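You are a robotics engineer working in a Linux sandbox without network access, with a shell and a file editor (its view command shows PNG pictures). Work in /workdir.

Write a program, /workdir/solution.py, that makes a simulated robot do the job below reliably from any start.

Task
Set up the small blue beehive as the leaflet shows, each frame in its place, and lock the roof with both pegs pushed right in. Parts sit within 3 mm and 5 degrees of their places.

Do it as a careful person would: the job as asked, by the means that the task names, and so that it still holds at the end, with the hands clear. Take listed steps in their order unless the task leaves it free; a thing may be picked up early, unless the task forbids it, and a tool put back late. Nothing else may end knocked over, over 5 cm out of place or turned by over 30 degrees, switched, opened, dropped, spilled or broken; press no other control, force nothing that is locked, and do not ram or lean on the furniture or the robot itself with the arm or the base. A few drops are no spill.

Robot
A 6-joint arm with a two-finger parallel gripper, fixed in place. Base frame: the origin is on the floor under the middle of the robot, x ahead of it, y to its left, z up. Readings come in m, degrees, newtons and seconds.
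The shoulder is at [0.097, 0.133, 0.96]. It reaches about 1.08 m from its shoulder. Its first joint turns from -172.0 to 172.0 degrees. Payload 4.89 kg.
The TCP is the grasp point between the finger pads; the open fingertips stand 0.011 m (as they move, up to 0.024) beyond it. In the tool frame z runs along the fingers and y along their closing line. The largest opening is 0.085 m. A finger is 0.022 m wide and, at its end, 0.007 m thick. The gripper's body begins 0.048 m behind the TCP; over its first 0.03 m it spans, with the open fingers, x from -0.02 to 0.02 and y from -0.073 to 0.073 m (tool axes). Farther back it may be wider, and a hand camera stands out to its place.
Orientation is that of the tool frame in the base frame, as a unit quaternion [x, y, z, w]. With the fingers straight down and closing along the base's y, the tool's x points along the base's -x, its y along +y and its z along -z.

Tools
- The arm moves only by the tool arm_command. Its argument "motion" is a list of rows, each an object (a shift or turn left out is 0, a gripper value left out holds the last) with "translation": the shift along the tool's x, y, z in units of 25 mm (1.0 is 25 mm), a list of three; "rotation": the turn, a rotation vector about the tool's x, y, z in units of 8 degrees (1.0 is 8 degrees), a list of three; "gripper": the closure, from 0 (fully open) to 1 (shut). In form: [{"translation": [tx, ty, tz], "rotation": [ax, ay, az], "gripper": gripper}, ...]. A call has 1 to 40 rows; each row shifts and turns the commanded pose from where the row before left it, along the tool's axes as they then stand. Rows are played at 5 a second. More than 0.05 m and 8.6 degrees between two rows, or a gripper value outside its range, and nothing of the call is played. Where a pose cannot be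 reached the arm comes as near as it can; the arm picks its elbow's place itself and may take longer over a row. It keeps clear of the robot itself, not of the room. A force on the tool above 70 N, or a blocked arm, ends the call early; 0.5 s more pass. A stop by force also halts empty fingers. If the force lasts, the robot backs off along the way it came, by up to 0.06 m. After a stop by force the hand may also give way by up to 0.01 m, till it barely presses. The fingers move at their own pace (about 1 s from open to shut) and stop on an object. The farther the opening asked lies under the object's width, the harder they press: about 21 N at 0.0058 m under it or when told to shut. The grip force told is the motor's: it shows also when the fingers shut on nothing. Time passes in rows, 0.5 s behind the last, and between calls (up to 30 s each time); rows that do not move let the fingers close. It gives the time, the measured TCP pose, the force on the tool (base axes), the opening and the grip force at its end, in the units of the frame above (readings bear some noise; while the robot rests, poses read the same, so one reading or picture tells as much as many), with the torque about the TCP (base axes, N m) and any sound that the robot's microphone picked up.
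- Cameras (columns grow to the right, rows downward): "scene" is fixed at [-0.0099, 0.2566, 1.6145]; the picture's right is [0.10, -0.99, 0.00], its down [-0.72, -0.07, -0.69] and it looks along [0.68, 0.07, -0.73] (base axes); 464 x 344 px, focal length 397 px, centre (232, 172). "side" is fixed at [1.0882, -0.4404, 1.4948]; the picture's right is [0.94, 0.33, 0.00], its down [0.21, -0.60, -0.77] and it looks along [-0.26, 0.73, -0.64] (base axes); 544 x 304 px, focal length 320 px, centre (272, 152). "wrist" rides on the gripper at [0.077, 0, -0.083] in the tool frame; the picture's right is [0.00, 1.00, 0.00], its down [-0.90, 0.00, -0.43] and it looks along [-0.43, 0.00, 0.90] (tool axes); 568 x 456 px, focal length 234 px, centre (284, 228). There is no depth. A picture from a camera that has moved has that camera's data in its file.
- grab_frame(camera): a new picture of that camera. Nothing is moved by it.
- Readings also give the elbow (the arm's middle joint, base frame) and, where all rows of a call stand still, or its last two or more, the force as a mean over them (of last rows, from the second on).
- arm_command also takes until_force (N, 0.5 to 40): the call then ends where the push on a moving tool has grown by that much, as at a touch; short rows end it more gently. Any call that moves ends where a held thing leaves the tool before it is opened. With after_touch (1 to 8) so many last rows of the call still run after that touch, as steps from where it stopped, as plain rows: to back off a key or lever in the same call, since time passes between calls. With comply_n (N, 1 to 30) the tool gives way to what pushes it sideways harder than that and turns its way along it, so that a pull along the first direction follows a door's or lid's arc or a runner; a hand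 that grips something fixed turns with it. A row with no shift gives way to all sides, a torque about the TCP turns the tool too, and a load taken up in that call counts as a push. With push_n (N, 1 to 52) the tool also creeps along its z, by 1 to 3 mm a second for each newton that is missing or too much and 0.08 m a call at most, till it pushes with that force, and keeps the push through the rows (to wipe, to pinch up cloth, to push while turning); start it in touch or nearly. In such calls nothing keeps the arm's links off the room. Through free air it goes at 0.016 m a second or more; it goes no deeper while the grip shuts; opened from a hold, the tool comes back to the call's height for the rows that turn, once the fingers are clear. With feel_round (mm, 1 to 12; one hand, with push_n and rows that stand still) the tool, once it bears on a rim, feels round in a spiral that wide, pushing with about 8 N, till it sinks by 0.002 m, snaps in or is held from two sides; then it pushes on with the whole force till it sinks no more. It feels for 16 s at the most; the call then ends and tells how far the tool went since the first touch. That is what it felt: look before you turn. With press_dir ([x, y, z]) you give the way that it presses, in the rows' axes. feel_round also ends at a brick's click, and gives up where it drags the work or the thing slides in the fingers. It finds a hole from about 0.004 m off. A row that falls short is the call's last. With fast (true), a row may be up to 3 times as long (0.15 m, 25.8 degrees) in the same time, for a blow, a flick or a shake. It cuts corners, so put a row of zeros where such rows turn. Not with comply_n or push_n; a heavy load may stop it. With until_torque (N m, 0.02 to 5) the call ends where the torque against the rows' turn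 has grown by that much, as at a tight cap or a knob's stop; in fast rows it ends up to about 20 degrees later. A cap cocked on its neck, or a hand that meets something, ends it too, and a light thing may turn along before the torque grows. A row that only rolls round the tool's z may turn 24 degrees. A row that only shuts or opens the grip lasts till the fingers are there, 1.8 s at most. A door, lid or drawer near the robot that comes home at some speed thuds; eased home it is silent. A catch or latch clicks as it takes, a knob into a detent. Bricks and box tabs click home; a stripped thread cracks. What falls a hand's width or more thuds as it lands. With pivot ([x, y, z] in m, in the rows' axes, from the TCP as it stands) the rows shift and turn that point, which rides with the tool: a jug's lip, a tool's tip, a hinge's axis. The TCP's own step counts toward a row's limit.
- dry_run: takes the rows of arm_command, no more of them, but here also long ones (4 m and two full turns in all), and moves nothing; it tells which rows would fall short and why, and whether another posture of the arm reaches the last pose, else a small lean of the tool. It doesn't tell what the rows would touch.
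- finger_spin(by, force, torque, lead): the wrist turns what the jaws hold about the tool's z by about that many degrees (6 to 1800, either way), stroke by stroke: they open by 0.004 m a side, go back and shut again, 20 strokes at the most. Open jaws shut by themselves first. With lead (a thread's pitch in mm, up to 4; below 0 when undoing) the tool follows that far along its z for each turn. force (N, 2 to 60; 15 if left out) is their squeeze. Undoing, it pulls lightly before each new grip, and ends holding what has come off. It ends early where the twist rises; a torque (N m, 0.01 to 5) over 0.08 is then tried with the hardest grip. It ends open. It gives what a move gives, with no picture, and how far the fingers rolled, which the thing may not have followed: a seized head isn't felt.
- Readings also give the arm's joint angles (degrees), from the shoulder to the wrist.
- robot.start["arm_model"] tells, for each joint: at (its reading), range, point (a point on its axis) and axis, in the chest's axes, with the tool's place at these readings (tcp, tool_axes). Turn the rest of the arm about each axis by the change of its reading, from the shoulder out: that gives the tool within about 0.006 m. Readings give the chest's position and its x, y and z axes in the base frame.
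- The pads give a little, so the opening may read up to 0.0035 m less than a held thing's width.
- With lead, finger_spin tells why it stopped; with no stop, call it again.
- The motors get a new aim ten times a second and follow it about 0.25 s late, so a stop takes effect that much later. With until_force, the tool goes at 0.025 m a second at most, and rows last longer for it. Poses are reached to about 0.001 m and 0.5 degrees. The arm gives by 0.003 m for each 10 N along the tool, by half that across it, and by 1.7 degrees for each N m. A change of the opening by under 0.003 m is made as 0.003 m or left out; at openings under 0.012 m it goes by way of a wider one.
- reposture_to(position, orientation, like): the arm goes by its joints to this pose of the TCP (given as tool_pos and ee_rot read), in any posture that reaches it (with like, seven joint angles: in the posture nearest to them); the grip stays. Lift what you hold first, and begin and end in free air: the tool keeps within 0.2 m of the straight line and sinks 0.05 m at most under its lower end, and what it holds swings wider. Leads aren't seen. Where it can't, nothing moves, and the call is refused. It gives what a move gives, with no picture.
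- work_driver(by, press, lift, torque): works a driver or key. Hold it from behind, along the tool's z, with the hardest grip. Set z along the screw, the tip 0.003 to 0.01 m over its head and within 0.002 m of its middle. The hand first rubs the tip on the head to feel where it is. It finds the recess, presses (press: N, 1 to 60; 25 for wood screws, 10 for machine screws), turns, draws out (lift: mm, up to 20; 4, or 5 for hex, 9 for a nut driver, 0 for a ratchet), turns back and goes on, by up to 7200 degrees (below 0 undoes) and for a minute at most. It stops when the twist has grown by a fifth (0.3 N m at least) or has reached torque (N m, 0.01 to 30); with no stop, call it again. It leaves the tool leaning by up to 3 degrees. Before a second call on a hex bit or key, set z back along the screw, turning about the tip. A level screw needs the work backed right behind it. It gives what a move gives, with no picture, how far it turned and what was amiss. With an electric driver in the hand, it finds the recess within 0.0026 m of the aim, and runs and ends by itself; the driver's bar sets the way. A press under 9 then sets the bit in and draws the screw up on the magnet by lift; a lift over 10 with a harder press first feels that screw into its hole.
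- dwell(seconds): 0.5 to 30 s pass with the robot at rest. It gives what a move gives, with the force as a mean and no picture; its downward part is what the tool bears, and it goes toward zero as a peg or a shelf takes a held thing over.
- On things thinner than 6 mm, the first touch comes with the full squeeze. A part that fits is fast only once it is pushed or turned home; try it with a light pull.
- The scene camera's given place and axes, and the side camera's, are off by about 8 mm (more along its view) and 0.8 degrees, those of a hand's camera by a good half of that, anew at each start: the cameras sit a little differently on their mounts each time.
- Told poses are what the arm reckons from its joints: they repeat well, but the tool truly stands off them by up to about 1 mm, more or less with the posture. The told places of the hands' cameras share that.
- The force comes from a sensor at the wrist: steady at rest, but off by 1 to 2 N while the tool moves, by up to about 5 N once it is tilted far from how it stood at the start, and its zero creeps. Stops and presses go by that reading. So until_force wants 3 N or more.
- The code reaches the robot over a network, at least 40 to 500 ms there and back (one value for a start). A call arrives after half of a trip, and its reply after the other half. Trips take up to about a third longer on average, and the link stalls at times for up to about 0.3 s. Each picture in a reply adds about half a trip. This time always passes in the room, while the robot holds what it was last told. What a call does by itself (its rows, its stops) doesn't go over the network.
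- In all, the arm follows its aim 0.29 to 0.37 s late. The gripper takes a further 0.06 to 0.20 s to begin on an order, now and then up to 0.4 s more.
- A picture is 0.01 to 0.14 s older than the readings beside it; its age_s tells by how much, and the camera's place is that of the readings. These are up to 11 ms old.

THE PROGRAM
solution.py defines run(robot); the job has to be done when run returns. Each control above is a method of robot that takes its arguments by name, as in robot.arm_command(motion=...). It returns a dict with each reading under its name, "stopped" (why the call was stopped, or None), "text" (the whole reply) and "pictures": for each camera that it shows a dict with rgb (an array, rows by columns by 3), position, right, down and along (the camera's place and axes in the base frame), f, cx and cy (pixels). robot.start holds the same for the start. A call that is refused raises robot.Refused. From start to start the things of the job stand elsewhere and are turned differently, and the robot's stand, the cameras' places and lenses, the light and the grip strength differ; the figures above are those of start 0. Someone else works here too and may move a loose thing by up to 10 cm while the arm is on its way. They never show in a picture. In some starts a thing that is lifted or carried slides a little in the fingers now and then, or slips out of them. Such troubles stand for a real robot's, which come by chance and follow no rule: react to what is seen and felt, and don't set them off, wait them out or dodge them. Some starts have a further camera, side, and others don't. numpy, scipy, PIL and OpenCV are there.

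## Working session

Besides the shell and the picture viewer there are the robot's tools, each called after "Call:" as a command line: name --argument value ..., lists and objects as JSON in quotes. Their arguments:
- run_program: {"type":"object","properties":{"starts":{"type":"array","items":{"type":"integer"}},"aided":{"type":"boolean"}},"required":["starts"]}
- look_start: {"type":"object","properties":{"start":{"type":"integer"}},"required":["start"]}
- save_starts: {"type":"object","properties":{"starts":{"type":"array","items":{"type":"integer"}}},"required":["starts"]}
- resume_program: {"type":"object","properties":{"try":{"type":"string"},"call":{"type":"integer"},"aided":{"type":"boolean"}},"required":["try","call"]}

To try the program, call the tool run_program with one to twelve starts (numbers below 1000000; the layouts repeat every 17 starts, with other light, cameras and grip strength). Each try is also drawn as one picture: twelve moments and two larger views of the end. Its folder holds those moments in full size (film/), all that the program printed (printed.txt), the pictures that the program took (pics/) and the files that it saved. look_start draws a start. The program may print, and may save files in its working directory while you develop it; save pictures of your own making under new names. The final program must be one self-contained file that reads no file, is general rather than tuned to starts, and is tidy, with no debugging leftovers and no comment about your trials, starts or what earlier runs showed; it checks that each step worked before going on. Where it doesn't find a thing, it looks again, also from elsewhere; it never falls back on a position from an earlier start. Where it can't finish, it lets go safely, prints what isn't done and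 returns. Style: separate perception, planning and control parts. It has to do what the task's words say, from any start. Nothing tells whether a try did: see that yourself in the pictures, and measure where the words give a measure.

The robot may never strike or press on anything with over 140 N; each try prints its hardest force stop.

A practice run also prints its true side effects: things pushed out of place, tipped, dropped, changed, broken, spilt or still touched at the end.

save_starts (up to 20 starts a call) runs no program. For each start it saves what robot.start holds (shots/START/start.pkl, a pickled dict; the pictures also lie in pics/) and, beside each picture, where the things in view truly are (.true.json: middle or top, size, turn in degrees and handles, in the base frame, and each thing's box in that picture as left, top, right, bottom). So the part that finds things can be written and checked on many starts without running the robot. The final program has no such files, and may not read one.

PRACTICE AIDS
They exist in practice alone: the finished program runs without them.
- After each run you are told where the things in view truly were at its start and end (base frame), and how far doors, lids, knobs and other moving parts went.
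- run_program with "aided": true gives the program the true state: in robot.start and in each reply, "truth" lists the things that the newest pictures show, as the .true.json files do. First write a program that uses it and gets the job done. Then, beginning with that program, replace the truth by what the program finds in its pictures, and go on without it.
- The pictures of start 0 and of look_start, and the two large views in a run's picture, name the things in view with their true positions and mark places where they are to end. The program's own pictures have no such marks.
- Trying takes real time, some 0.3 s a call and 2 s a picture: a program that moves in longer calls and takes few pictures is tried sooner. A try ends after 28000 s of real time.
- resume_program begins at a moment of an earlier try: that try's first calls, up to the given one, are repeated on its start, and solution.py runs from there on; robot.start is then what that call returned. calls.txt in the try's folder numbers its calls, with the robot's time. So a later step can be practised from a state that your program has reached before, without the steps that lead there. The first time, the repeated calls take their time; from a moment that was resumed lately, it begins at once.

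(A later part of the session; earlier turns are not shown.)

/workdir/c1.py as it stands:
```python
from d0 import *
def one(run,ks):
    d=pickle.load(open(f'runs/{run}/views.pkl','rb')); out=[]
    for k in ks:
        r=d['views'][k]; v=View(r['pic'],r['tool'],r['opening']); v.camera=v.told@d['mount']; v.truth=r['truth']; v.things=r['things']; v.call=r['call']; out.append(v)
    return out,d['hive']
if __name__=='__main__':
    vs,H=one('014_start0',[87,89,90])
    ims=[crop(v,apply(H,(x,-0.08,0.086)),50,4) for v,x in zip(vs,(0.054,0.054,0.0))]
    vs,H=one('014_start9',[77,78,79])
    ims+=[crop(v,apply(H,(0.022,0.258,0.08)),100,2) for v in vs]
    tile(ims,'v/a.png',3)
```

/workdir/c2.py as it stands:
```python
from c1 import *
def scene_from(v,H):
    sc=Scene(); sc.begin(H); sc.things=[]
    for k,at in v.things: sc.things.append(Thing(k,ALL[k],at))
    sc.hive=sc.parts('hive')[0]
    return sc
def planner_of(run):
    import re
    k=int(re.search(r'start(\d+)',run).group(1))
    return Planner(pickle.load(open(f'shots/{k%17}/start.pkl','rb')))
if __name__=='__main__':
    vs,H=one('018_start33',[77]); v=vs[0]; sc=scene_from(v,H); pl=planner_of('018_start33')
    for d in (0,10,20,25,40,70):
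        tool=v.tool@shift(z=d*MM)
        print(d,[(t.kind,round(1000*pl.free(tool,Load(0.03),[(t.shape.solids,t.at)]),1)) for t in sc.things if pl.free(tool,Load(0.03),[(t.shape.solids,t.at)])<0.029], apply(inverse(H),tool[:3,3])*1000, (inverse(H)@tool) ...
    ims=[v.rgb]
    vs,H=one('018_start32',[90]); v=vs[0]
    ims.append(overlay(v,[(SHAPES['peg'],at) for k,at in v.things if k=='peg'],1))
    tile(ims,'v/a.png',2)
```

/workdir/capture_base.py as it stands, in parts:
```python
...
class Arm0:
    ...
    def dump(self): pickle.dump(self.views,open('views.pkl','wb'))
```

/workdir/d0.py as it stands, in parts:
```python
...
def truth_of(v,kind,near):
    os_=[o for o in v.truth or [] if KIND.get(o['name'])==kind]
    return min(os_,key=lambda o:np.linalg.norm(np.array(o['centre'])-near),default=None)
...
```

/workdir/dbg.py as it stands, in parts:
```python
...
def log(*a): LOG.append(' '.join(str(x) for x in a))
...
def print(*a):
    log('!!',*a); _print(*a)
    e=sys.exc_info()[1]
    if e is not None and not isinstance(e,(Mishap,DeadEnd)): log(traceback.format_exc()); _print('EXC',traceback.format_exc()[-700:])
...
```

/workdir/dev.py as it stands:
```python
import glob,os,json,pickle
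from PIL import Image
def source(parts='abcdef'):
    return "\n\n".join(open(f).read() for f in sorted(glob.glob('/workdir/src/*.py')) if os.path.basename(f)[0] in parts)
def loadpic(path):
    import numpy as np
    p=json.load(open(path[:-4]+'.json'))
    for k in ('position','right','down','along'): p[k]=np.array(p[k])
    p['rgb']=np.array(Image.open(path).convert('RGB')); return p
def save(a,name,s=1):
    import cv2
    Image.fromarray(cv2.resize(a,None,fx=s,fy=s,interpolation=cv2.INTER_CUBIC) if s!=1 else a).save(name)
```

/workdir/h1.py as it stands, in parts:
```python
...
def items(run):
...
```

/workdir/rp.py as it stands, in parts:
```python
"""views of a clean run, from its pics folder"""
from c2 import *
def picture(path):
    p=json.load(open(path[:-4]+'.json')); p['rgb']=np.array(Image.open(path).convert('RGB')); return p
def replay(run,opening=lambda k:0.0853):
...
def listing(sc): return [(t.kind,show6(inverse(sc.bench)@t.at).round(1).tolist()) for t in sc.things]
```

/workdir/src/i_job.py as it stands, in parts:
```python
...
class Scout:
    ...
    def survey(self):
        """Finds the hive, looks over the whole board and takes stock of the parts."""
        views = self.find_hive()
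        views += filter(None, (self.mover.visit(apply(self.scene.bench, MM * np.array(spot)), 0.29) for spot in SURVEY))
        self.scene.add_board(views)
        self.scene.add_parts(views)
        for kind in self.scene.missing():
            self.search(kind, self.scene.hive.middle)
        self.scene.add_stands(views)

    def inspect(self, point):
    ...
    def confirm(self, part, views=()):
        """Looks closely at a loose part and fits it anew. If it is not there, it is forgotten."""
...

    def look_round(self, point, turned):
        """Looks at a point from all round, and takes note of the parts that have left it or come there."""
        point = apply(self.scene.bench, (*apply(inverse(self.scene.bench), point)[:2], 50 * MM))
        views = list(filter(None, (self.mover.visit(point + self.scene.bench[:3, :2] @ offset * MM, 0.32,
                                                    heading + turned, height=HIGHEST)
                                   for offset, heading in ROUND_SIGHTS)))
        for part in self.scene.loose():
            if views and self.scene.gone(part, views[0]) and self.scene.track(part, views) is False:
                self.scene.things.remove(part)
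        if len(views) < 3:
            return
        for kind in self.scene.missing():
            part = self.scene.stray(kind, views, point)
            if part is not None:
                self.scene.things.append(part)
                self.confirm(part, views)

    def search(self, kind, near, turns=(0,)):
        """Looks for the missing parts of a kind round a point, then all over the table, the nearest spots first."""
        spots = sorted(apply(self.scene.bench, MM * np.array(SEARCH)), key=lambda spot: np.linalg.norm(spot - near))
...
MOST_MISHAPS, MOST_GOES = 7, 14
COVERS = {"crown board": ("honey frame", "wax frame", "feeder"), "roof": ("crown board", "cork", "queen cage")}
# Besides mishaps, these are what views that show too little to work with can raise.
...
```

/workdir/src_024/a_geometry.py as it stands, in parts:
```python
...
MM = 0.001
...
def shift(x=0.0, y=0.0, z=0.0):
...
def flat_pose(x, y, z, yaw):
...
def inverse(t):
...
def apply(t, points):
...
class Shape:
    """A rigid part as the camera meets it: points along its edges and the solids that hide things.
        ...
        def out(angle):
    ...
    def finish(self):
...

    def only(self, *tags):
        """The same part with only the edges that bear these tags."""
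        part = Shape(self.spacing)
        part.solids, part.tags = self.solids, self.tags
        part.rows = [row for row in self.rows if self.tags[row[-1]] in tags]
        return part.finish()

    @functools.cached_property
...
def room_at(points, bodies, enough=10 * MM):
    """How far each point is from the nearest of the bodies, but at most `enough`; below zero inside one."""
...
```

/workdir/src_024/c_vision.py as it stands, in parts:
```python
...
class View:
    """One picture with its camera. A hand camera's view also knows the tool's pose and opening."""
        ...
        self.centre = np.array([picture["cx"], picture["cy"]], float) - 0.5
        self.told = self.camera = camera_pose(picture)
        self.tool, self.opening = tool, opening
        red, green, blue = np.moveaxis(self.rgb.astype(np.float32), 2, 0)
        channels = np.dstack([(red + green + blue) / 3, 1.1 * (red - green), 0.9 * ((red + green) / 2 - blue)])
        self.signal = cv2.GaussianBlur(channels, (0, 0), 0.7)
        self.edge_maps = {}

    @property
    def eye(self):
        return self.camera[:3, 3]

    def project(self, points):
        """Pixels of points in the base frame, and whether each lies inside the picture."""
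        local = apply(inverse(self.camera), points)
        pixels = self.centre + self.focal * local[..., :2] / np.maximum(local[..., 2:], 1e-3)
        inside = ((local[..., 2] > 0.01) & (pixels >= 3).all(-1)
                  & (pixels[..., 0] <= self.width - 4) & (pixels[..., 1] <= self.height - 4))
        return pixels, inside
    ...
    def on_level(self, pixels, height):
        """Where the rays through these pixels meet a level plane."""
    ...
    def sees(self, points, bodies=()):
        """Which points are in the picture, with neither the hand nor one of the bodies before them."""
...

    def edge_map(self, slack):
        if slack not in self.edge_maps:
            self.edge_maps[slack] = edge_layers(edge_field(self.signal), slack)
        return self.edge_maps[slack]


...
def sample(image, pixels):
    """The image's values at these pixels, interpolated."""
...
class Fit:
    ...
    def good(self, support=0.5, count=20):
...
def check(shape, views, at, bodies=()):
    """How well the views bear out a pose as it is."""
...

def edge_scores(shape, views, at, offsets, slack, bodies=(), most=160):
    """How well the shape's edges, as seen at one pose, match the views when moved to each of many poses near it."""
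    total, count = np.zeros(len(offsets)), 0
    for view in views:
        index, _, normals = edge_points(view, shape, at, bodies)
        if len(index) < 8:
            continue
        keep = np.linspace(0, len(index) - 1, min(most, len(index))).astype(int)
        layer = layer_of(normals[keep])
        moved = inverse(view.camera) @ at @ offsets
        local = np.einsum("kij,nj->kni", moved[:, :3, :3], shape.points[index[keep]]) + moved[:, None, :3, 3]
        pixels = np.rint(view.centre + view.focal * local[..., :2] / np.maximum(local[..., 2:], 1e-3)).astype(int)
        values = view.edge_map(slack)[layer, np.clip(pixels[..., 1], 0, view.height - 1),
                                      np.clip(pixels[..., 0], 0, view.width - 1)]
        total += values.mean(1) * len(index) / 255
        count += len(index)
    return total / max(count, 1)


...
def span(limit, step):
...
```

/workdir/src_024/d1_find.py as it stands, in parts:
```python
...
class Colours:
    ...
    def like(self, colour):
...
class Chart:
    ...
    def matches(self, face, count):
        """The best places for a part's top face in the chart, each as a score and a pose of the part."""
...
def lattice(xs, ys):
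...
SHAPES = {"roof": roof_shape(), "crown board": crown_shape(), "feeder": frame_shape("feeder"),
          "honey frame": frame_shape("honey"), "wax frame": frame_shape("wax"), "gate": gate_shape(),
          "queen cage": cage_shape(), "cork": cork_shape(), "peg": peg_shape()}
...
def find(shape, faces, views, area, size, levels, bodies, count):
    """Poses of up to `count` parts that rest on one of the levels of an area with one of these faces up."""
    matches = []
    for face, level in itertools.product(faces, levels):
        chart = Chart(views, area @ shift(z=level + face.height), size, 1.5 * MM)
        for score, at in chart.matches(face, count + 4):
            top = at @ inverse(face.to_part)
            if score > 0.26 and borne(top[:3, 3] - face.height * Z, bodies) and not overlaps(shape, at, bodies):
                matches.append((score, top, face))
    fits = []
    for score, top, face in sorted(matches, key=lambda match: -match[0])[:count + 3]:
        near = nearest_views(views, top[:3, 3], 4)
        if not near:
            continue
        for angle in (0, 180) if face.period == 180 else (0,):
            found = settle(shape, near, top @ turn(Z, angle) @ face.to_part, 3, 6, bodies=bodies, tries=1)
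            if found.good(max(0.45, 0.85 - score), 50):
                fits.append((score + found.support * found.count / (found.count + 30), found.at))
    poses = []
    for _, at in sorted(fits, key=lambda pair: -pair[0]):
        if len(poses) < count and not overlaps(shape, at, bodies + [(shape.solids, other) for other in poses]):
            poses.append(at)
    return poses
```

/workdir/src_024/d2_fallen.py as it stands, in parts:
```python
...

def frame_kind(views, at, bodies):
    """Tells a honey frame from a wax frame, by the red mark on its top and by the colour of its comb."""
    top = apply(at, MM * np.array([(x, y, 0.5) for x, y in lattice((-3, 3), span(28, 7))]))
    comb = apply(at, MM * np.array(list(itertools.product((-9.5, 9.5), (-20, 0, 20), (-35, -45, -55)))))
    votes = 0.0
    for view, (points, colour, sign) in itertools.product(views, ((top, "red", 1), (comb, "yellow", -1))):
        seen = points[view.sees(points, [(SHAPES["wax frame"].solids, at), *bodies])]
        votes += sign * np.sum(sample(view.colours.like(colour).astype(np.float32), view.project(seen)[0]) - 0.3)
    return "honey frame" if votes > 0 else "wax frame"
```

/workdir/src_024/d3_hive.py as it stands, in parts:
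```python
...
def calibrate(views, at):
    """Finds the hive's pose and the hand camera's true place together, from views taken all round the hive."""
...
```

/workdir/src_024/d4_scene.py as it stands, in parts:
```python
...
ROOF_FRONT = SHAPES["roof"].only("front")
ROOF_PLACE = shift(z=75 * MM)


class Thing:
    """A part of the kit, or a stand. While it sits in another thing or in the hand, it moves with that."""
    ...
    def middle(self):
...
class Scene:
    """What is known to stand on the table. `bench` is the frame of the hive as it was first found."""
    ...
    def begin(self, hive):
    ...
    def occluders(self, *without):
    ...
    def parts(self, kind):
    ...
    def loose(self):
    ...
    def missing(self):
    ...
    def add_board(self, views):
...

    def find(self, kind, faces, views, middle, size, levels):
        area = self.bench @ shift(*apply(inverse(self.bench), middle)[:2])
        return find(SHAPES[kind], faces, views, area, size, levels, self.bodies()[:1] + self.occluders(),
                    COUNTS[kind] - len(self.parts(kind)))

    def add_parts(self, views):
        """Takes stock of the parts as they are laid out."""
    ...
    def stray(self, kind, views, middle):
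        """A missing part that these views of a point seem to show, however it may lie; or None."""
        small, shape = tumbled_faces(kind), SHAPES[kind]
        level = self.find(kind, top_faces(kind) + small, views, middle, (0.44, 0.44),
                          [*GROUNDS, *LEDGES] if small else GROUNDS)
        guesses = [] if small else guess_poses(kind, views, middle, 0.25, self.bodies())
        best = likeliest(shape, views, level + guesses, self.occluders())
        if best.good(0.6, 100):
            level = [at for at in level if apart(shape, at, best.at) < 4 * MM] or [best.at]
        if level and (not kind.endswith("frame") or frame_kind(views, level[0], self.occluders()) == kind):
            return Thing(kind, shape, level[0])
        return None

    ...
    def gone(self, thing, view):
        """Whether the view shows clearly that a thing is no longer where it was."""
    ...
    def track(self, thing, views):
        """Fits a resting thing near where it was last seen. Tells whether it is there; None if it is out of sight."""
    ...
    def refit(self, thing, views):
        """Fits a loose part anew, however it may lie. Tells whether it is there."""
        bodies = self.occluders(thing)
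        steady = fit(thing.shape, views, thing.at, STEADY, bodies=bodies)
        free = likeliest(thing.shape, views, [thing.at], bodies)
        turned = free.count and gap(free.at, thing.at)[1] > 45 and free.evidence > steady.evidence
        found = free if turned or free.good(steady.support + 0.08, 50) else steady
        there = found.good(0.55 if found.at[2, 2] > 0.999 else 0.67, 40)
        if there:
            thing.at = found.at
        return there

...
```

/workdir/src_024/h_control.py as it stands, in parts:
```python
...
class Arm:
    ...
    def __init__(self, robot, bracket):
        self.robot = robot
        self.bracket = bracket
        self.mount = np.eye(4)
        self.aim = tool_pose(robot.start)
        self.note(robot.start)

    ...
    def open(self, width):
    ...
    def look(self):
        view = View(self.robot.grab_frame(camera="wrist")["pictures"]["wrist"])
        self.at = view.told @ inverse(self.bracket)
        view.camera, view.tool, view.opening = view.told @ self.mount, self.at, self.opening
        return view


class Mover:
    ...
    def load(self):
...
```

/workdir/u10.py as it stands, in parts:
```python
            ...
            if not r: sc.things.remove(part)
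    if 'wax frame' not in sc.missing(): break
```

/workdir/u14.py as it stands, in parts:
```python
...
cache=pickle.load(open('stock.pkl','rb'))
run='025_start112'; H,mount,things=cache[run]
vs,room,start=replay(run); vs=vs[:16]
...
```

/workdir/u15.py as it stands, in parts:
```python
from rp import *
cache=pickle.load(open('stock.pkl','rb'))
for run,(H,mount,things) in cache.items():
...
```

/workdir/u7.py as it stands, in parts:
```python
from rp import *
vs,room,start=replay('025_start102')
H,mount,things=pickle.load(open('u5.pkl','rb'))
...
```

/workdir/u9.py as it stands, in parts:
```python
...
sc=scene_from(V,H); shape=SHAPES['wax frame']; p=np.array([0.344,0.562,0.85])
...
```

```bash
cd /workdir && cat drop0.py build.py && python - <<'E'
def edit(p,*pairs):
    s=open(p).read()
    for a,b in pairs:
        assert s.count(a)==1,(p,a)
        s=s.replace(a,b)
    open(p,'w').write(s)
edit('src/a_geometry.py',('''    def only(self, *tags):
        """The same part with only the edges that bear these tags."""
        part = Shape(self.spacing)
        part.solids, part.tags = self.solids, self.tags
        part.rows = [row for row in self.rows if self.tags[row[-1]] in tags]
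        return part.finish()
''','''    def picked(self, chosen):
        """The same part with only the chosen ones of its edge points."""
        part = Shape(self.spacing)
        part.solids, part.tags, part.rows = self.solids, self.tags, list(itertools.compress(self.rows, chosen))
        return part.finish()

    def only(self, *tags):
        """The same part with only the edges that bear these tags."""
        return self.picked(np.isin(self.point_tags, tags))
'''))
edit('src/c_vision.py',('''    @property
    def colours(self):
''','''    def balance(self, gains):
        """Takes a colour cast out of the picture, with a factor for each of its channels."""
        self.rgb = np.clip(np.rint(self.rgb * gains), 0, 255).astype(np.uint8)

    @property
    def colours(self):
'''),('''    def edge_map(self, slack):
''','''    def values_at(self, image, points, bodies):
        """The values that an image of this view has at those of the points that show in it."""
        return sample(image.astype(np.float32), self.project(points[self.sees(points, bodies)])[0])

    def edge_map(self, slack):
'''),('''def edge_scores(''','''def stands_out(shape, views, at, bodies):
    """Whether the views bear out those edges of a part that lie clear of other things. A gap between two has none."""
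    return check(shape.picked(room_at(apply(at, shape.points), bodies) > 2.5 * MM), views, at, bodies).good(0.4)


def edge_scores('''))
edit('src/d1_find.py',('chart.matches(face, count + 4)','chart.matches(face, count + 6)'),('[:count + 3]','[:count + 6]'),
('''            if found.good(max(0.45, 0.85 - score), 50):
''','''            if found.good(max(0.45, 0.85 - score), 50) and stands_out(shape, near, found.at, bodies):
'''))
edit('src/d2_fallen.py',(open('src/d2_fallen.py').read().split('def frame_kind')[1],'''(views, at, bodies):
    """Tells the feeder and the two kinds of frame apart, by the colour of the body and by the red mark on top."""
    def lead(colour, xs, ys, zs):
        points = apply(at, MM * np.array(list(itertools.product(xs, ys, zs))))
        return sum(np.sum(view.values_at(view.colours.like(colour), points, bodies) - 0.3) for view in views)

    bodies = [(SHAPES["wax frame"].solids, at), *bodies]
    comb = (-9.5, 9.5), (-20, 0, 20), (-35, -45, -55)
    if lead("green", *comb) + lead("green", (-9, 9), span(54, 9), (0.5,)) > 0:
        return "feeder"
    return "honey frame" if lead("red", (-3, 3), span(28, 7), (0.5,)) > lead("yellow", *comb) else "wax frame"
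'''))
edit('src/d4_scene.py',('''not kind.endswith("frame") or''','''kind not in FRAMES or'''),
('''ROOF_PLACE = shift(z=75 * MM)
''','''ROOF_PLACE = shift(z=75 * MM)
FRAMES = ("honey frame", "wax frame", "feeder")
BOARD_COLOUR = np.array([0.408, 0.333, 0.259])
'''),
('''    def find(self, kind,''','''    def colour_gains(self, views):
        """The factors for red, green and blue that give the board its own colour in these views."""
        points = apply(self.parts("board")[0].at, MM * np.array([(x, y, 1) for x, y in lattice(span(400, 20),
                                                                                              span(140, 20))]))
        seen = np.median(np.vstack([view.values_at(view.rgb, points, self.occluders()) for view in views]), 0)
        return np.clip(BOARD_COLOUR * seen.sum() / seen, 0.75, 1.33)

    def find(self, kind,'''),
('''        there = found.good(0.55 if found.at[2, 2] > 0.999 else 0.67, 40)
''','''        there = (found.good(0.55 if found.at[2, 2] > 0.999 else 0.67, 40)
                 and stands_out(thing.shape, views, found.at, bodies))
'''))
edit('src/h_control.py',('''        self.mount = np.eye(4)
''','''        self.mount, self.gains = np.eye(4), np.ones(3)
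'''),('''self.at, self.opening
        return view''','''self.at, self.opening
        view.balance(self.gains)
        return view'''))
edit('src/i_job.py',('''        self.scene.add_board(views)
''','''        self.scene.add_board(views)
        gains = self.scene.colour_gains(views)
        self.arm.gains = self.arm.gains * gains
        for view in views:
            view.balance(gains)
'''),('''        for part in self.scene.loose():
            if views and self.scene.gone(part, views[0]) and self.scene.track(part, views) is False:
                self.scene.things.remove(part)
        if len(views) < 3:
            return
        for kind in self.scene.missing():
            part = self.scene.stray(kind, views, point)
            if part is not None:
                self.scene.things.append(part)
                self.confirm(part, views)
''','''        if len(views) < 3:
            return
        self.add_strays(views, point)
        left = [part for part in self.scene.loose()
                if self.scene.gone(part, views[0]) and self.scene.track(part, views) is False]
        for part in left:
            self.scene.things.remove(part)
        if left:
            self.add_strays(views, point)
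'''),('''    def look_round(self, point, turned):
        """Looks at a point from all round, and takes note of the parts that have left it or come there."""
''','''    def add_strays(self, views, point):
        """Takes note of the missing parts that these views of a point show, once a close look has borne them out."""
        for kind in self.scene.missing():
            part = self.scene.stray(kind, views, point)
            if part is not None:
                self.scene.things.append(part)
                self.confirm(part, views)

    def look_round(self, point, turned):
        """Looks at a point from all round, and takes note of the parts that have come there or left it.

        Those that have come are placed first: they may hide others, which would then seem to have left.
        """
'''),('''("honey frame", "wax frame", "feeder"), "roof"''','''FRAMES, "roof"'''))
E
cat > u16.py <<'E'
from rp import *
import sys,re
# own-edge support of true and false fits
vs,room,start=replay('025_start102')
H,mount,things=pickle.load(open('u5.pkl','rb'))
for v in vs: v.camera=v.told@mount
class V: pass
V.things=things; sc=scene_from(V,H); shape=SHAPES['wax frame']
def own(shape,views,at,bodies):
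    f=check(shape.picked(room_at(apply(at, shape.points), bodies) > 2.5 * MM), views, at, bodies); return round(f.support,2),f.count
at=H@flat_pose(-0.20587,0.03708,0.0972,0.1)
print('phantom',own(shape,vs[21:29],at,sc.occluders()),own(shape,vs[21:26],at,sc.occluders()),own(shape,vs[26:29],at,sc.occluders()))
sc2=Scene(); sc2.begin(H); sc2.add_board(vs[:16]); g=sc2.colour_gains(vs[:16]); print(g)
for v in vs: v.balance(g)
sc2.add_parts(vs[:16]); print(sc2.missing(),[l for l in listing(sc2) if 'wax' in l[0]])
E
python u16.py; python u10.py
```

```text
# ---- injected drops (development only)
import random
RNG=random.Random(); PLAN={}; NOW=[None]
def _go(self,step):
    if not PLAN:
        RNG.seed(int(self.scout.start['pictures']['wrist']['rgb'].sum()))
        for k in RNG.sample(DROPSTEPS,NDROPS): PLAN[k]=1
        PLAN[-1]=0
    NOW[0]=self.steps.index(step)
wrap_method(Job,'carry_out',before=_go)
_follow=Mover.follow
def _follow2(self,legs):
    if self.held is None or not PLAN.get(NOW[0]) or sum(l.length for l in legs)<0.08: return _follow(self,legs)
    PLAN[NOW[0]]-=1; poses=[]
    for leg in legs:
        shares=np.linspace(0,1,int(max(leg.length/0.02,leg.angle/4))+3)[1:]
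        poses+=[leg.along(s*s*(3-2*s)) for s in shares]
    n=RNG.randint(2,min(len(poses)-1,MAXROW))
    path=[self.arm.aim,*poses[:n+2]]
    rows=[{"translation":(s[:3]/ROW_SHIFT).tolist(),"rotation":(np.degrees(s[3:])/ROW_TURN).tolist()} for s in (untwist(inverse(a)@b) for a,b in zip(path,path[1:]))]
    rows[n]['gripper']=float(1-(self.width+0.006)/WIDEST)
    self.arm.note(self.arm.robot.arm_command(motion=rows+[STILL]*2)); self.arm.aim=self.arm.at
    self.arm.shut()
    log('DROP',self.held.kind,'row',n,'of',len(poses),'w',self.arm.opening); _print('DROP',self.held.kind,'row',n,'of',len(poses))
    self.check_hold()
    raise Mishap('injected drop, still held')
Mover.follow=_follow2
import sys
from dev import source
s=source('abcdefghi')
if len(sys.argv)>1: s+=open('dbg.py').read()+''.join('\n'+x+'\n' for x in sys.argv[2:])
open('solution.py','w').write(s); compile(s,'solution.py','exec')
phantom (0.32, 139) (0.32, 82) (0.33, 57)
[1.11 0.99 0.87]
[] [('wax frame', [-183.1, 29.8, 97.2, -0.0, 0.0, 0.1]), ('wax frame', [-366.7, 30.0, 97.5, -0.0, 0.0, -0.1])]
gone ('feeder', [-275.0, 30.0, 54.0], 0) False
59 stray feeder None
59 stray wax frame ('wax frame', [-238.0, 26.0, 100.0], 71)
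 refit True ('wax frame', [-238.0, 25.0, 99.0], 71)
```

```bash
cd /workdir && cat > u17.py <<'E'
from c2 import *
import re,sys
def own(shape,views,at,bodies):
    f=check(shape.picked(room_at(apply(at, shape.points), bodies) > 2.5 * MM), views, at, bodies); return f
rows=[]
for f in sorted(glob.glob('runs/02[0-6]_*/log.txt')+glob.glob('runs/019_*/log.txt'))[int(sys.argv[1])::2]:
    run=f.split('/')[1]; ev=re.findall(r'refit (.*?) v\[([\d, ]+)\] True',open(f).read())
    if not ev: continue
    d=pickle.load(open(f'runs/{run}/views.pkl','rb'))
    def V(k):
        r=d['views'][k]; v=View(r['pic'],r['tool'],r['opening']); v.camera=v.told@d['mount']; v.truth=r['truth']; v.things=r['things']; return v
    for kind,ks in ev:
        ks=[int(k) for k in ks.split(',')]
        if ks[-1]+1>=len(d['views']): continue
        views=[V(k) for k in ks]; nxt=V(ks[-1]+1); sc=scene_from(nxt,d['hive'])
        aim=views[-3].on_level(views[-3].centre,d['hive'][2,3]+0.03)
        before=[at for n,at in views[-1].things if n==kind]
        cands=sc.parts(kind)
        if not cands: continue
        t=min(cands,key=lambda t:np.linalg.norm(t.middle[:2]-np.mean([v.eye for v in views[-3:]],0)[:2]))
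        o=truth_of(views[-1],kind,t.middle) or truth_of(views[-2],kind,t.middle); err=o and np.linalg.norm(np.array(o['centre'])-t.middle)*1000
        b=sc.occluders(t); a=own(t.shape,views,t.at,b); c=check(t.shape,views,t.at,b)
        fk=frame_kind(views,t.at,b) if kind in FRAMES else kind
        rows.append((round(a.support,2),a.count,round(c.support,2),kind,run,ks[-1],err and round(err),fk if fk!=kind else ''))
pickle.dump(rows,open(f'u17_{sys.argv[1]}.pkl','wb'))
E
(OMP_NUM_THREADS=1 python u17.py 0 & OMP_NUM_THREADS=1 python u17.py 1; wait); python - <<'E'
import pickle
r=sorted(pickle.load(open('u17_0.pkl','rb'))+pickle.load(open('u17_1.pkl','rb')),key=lambda x:x[0]); print(len(r))
for x in r[:14]: print(x)
print([x for x in r if x[-1]]); print('far',[x for x in r if x[6] and x[6]>5])
E
```

```text
197
(0.0, 0, 0.78, 'peg', '019_start43', 117, None, '')
(0.0, 0, 0.83, 'peg', '019_start43', 121, None, '')
(0.0, 0, 0.86, 'peg', '019_start44', 111, None, '')
(0.65, 811, 0.69, 'peg', '024_start94', 128, 1, '')
(0.65, 808, 0.64, 'honey frame', '021_start59', 77, 1, '')
(0.67, 786, 0.67, 'peg', '020_start59', 181, 4, '')
(0.68, 1148, 0.69, 'feeder', '021_start58', 83, 4, '')
(0.68, 501, 0.68, 'gate', '024_start85', 94, 3, '')
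(0.69, 529, 0.7, 'wax frame', '019_start49', 105, None, '')
(0.71, 974, 0.74, 'wax frame', '020_start61', 65, 1, '')
(0.73, 1094, 0.74, 'feeder', '021_start55', 142, 1, '')
(0.73, 475, 0.73, 'queen cage', '024_start86', 87, 2, '')
(0.73, 793, 0.72, 'peg', '026_start112', 108, 2, '')
(0.73, 883, 0.73, 'peg', '019_start46', 133, None, '')
[]
far []
```

```bash
cd /workdir && sed -i 's/views, at, bodies).good(0.4)$/views, at, bodies).good(0.45)/' src/c_vision.py && python - <<'E'
from c2 import *
for run,k in (('019_start43',118),('019_start44',112)):
    vs,H=one(run,[k]); print([(n,(apply(inverse(H),at[:3,3])*1000).round()) for n,at in vs[0].things if n in('peg',)])
E
cat > u18.py <<'E'
from rp import *
import sys
cache=pickle.load(open('stock.pkl','rb'))
for run,(H,mount,things) in list(cache.items())[int(sys.argv[1])::2]:
    vs,room,start=replay(run); vs=vs[8:24] if run=='025_start112' else vs[:16]
    if run=='025_start112': f,mount=calibrate(vs[:7],H); H=f.at
    for v in vs: v.camera=v.told@mount
    sc=Scene(); sc.begin(H); sc.add_board(vs); g=sc.colour_gains(vs)
    for v in vs: v.balance(g)
    t=time.process_time(); sc.add_parts(vs)
    diff=[(x.kind,round(1000*min((np.linalg.norm(apply(at,x.shape.middle)-x.middle) for k,at in things if k==x.kind),default=9),1)) for x in sc.things]
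    print(run,g,sc.missing(),[d for d in diff if d[1]>1],round(time.process_time()-t),flush=True)
E
(OMP_NUM_THREADS=1 timeout 570 python u18.py 0 & OMP_NUM_THREADS=1 timeout 570 python u18.py 1; wait)
```

```text
[('peg', array([167., -98.,   8.])), ('peg', array([167., -98.,   8.]))]
[('peg', array([173., -94.,   8.])), ('peg', array([173., -94.,   7.]))]
023_start63 [1.05 1.01 0.92] [] [] 20
023_start64 [0.93 0.99 1.14] [] [] 20
023_start65 [0.93 1.02 1.1 ] [] [] 20
023_start66 [0.98 1.   1.03] [] [] 20
023_start67 [0.95 0.99 1.1 ] [] [] 20
023_start68 [1.02 1.01 0.95] [] [] 20
023_start69 [0.95 1.01 1.07] [] [] 20
023_start70 [1.05 1.01 0.92] [] [] 20
023_start71 [0.92 1.01 1.14] [] [] 20
023_start72 [0.99 1.02 0.99] [] [] 20
023_start74 [0.99 0.98 1.03] [] [] 20
023_start73 [1.01 0.99 1.01] [] [] 20
024_start77 [0.96 1.   1.06] [] [] 20
024_start101 [1.03 0.99 0.97] [] [] 21
024_start80 [1.07 0.99 0.92] [] [] 21
024_start78 [1.02 0.99 0.98] [] [] 21
024_start82 [1.02 1.02 0.94] [] [] 20
024_start81 [0.96 0.99 1.09] [] [] 21
024_start84 [1.03 1.   0.95] [] [] 20
024_start83 [0.98 0.99 1.04] [] [] 19
024_start86 [1.04 1.   0.94] [] [] 18
024_start85 [0.96 1.02 1.04] [] [] 18
024_start90 [0.98 1.   1.04] [] [] 19
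024_start94 [0.98 0.99 1.05] [] [] 21
025_start102 [1.11 0.99 0.87] [] [('wax frame', np.float64(183.6))] 20
025_start103 [0.94 1.   1.1 ] [] [] 19
025_start104 [0.94 1.02 1.08] [] [] 20
025_start105 [0.92 0.99 1.16] [] [] 20
025_start106 [1.05 0.99 0.95] [] [] 19
025_start107 [0.98 0.97 1.07] [] [] 20
025_start108 [1.02 1.   0.98] [] [] 20
025_start109 [1. 1. 1.] [] [] 19
025_start110 [0.96 1.01 1.05] [] [] 20
025_start111 [0.94 0.99 1.13] [] [] 20
025_start113 [1.02 0.99 0.98] [] [] 19
025_start112 [1.02 1.   0.97] [] [('crown board', np.float64(1.3)), ('gate', np.float64(1.1)), ('queen cage', np.float64(34.7))] 18
```

```bash
cd /workdir && wc -l src/*.py && awk 'length>120{print FILENAME": "FNR}' src/*.py; python build.py && python -c "import solution; print('ok')" && wc solution.py && cat build.py && ls runs
```

```text
   304 src/a_geometry.py
   166 src/b_shapes.py
   315 src/c_vision.py
   214 src/d1_find.py
   168 src/d2_fallen.py
    98 src/d3_hive.py
   220 src/d4_scene.py
    85 src/e_kinematics.py
   175 src/f_clearance.py
   298 src/g_grips.py
   158 src/h_control.py
   534 src/i_job.py
  2735 total
ok
  2757  17000 137796 solution.py
import sys
from dev import source
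s=source('abcdefghi')
if len(sys.argv)>1: s+=open('dbg.py').read()+''.join('\n'+x+'\n' for x in sys.argv[2:])
open('solution.py','w').write(s); compile(s,'solution.py','exec')
008_start0
008_start1
008_start11
008_start12
008_start13
008_start15
008_start16
008_start4
008_start7
008_start8
009_start0
009_start11
009_start14
009_start16
009_start2
009_start3
009_start5
009_start6
009_start9
012_start0
012_start10
012_start16
012_start3
013_start3
014_start0
014_start1
014_start10
014_start11
014_start16
014_start2
014_start3
014_start4
014_start5
014_start6
014_start7
014_start9
015_start17
015_start18
015_start19
015_start20
015_start21
015_start22
015_start23
015_start24
015_start25
015_start26
015_start27
015_start28
016_start0
016_start17
016_start19
016_start25
016_start28
016_start3
016_start6
016_start7
017_start20
017_start26
017_start27
018_start20
018_start26
018_start29
018_start30
018_start31
018_start32
018_start33
018_start34
018_start35
018_start36
018_start37
018_start38
019_start39
019_start40
019_start41
019_start42
019_start43
019_start44
019_start45
019_start46
019_start47
019_start48
019_start49
019_start50
020_start51
020_start52
020_start53
020_start54
020_start55
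020_start56
020_start57
020_start58
020_start59
020_start60
020_start61
020_start62
021_start51
021_start52
021_start53
021_start54
021_start55
021_start56
021_start57
021_start58
021_start59
021_start60
021_start61
021_start62
022_start55
023_start63
023_start64
023_start65
023_start66
023_start67
023_start68
023_start69
023_start70
023_start71
023_start72
023_start73
023_start74
024_start101
024_start77
024_start78
024_start80
024_start81
024_start82
024_start83
024_start84
024_start85
024_start86
024_start90
024_start94
025_start102
025_start103
025_start104
025_start105
025_start106
025_start107
025_start108
025_start109
025_start110
025_start111
025_start112
025_start113
026_start102
026_start112
```

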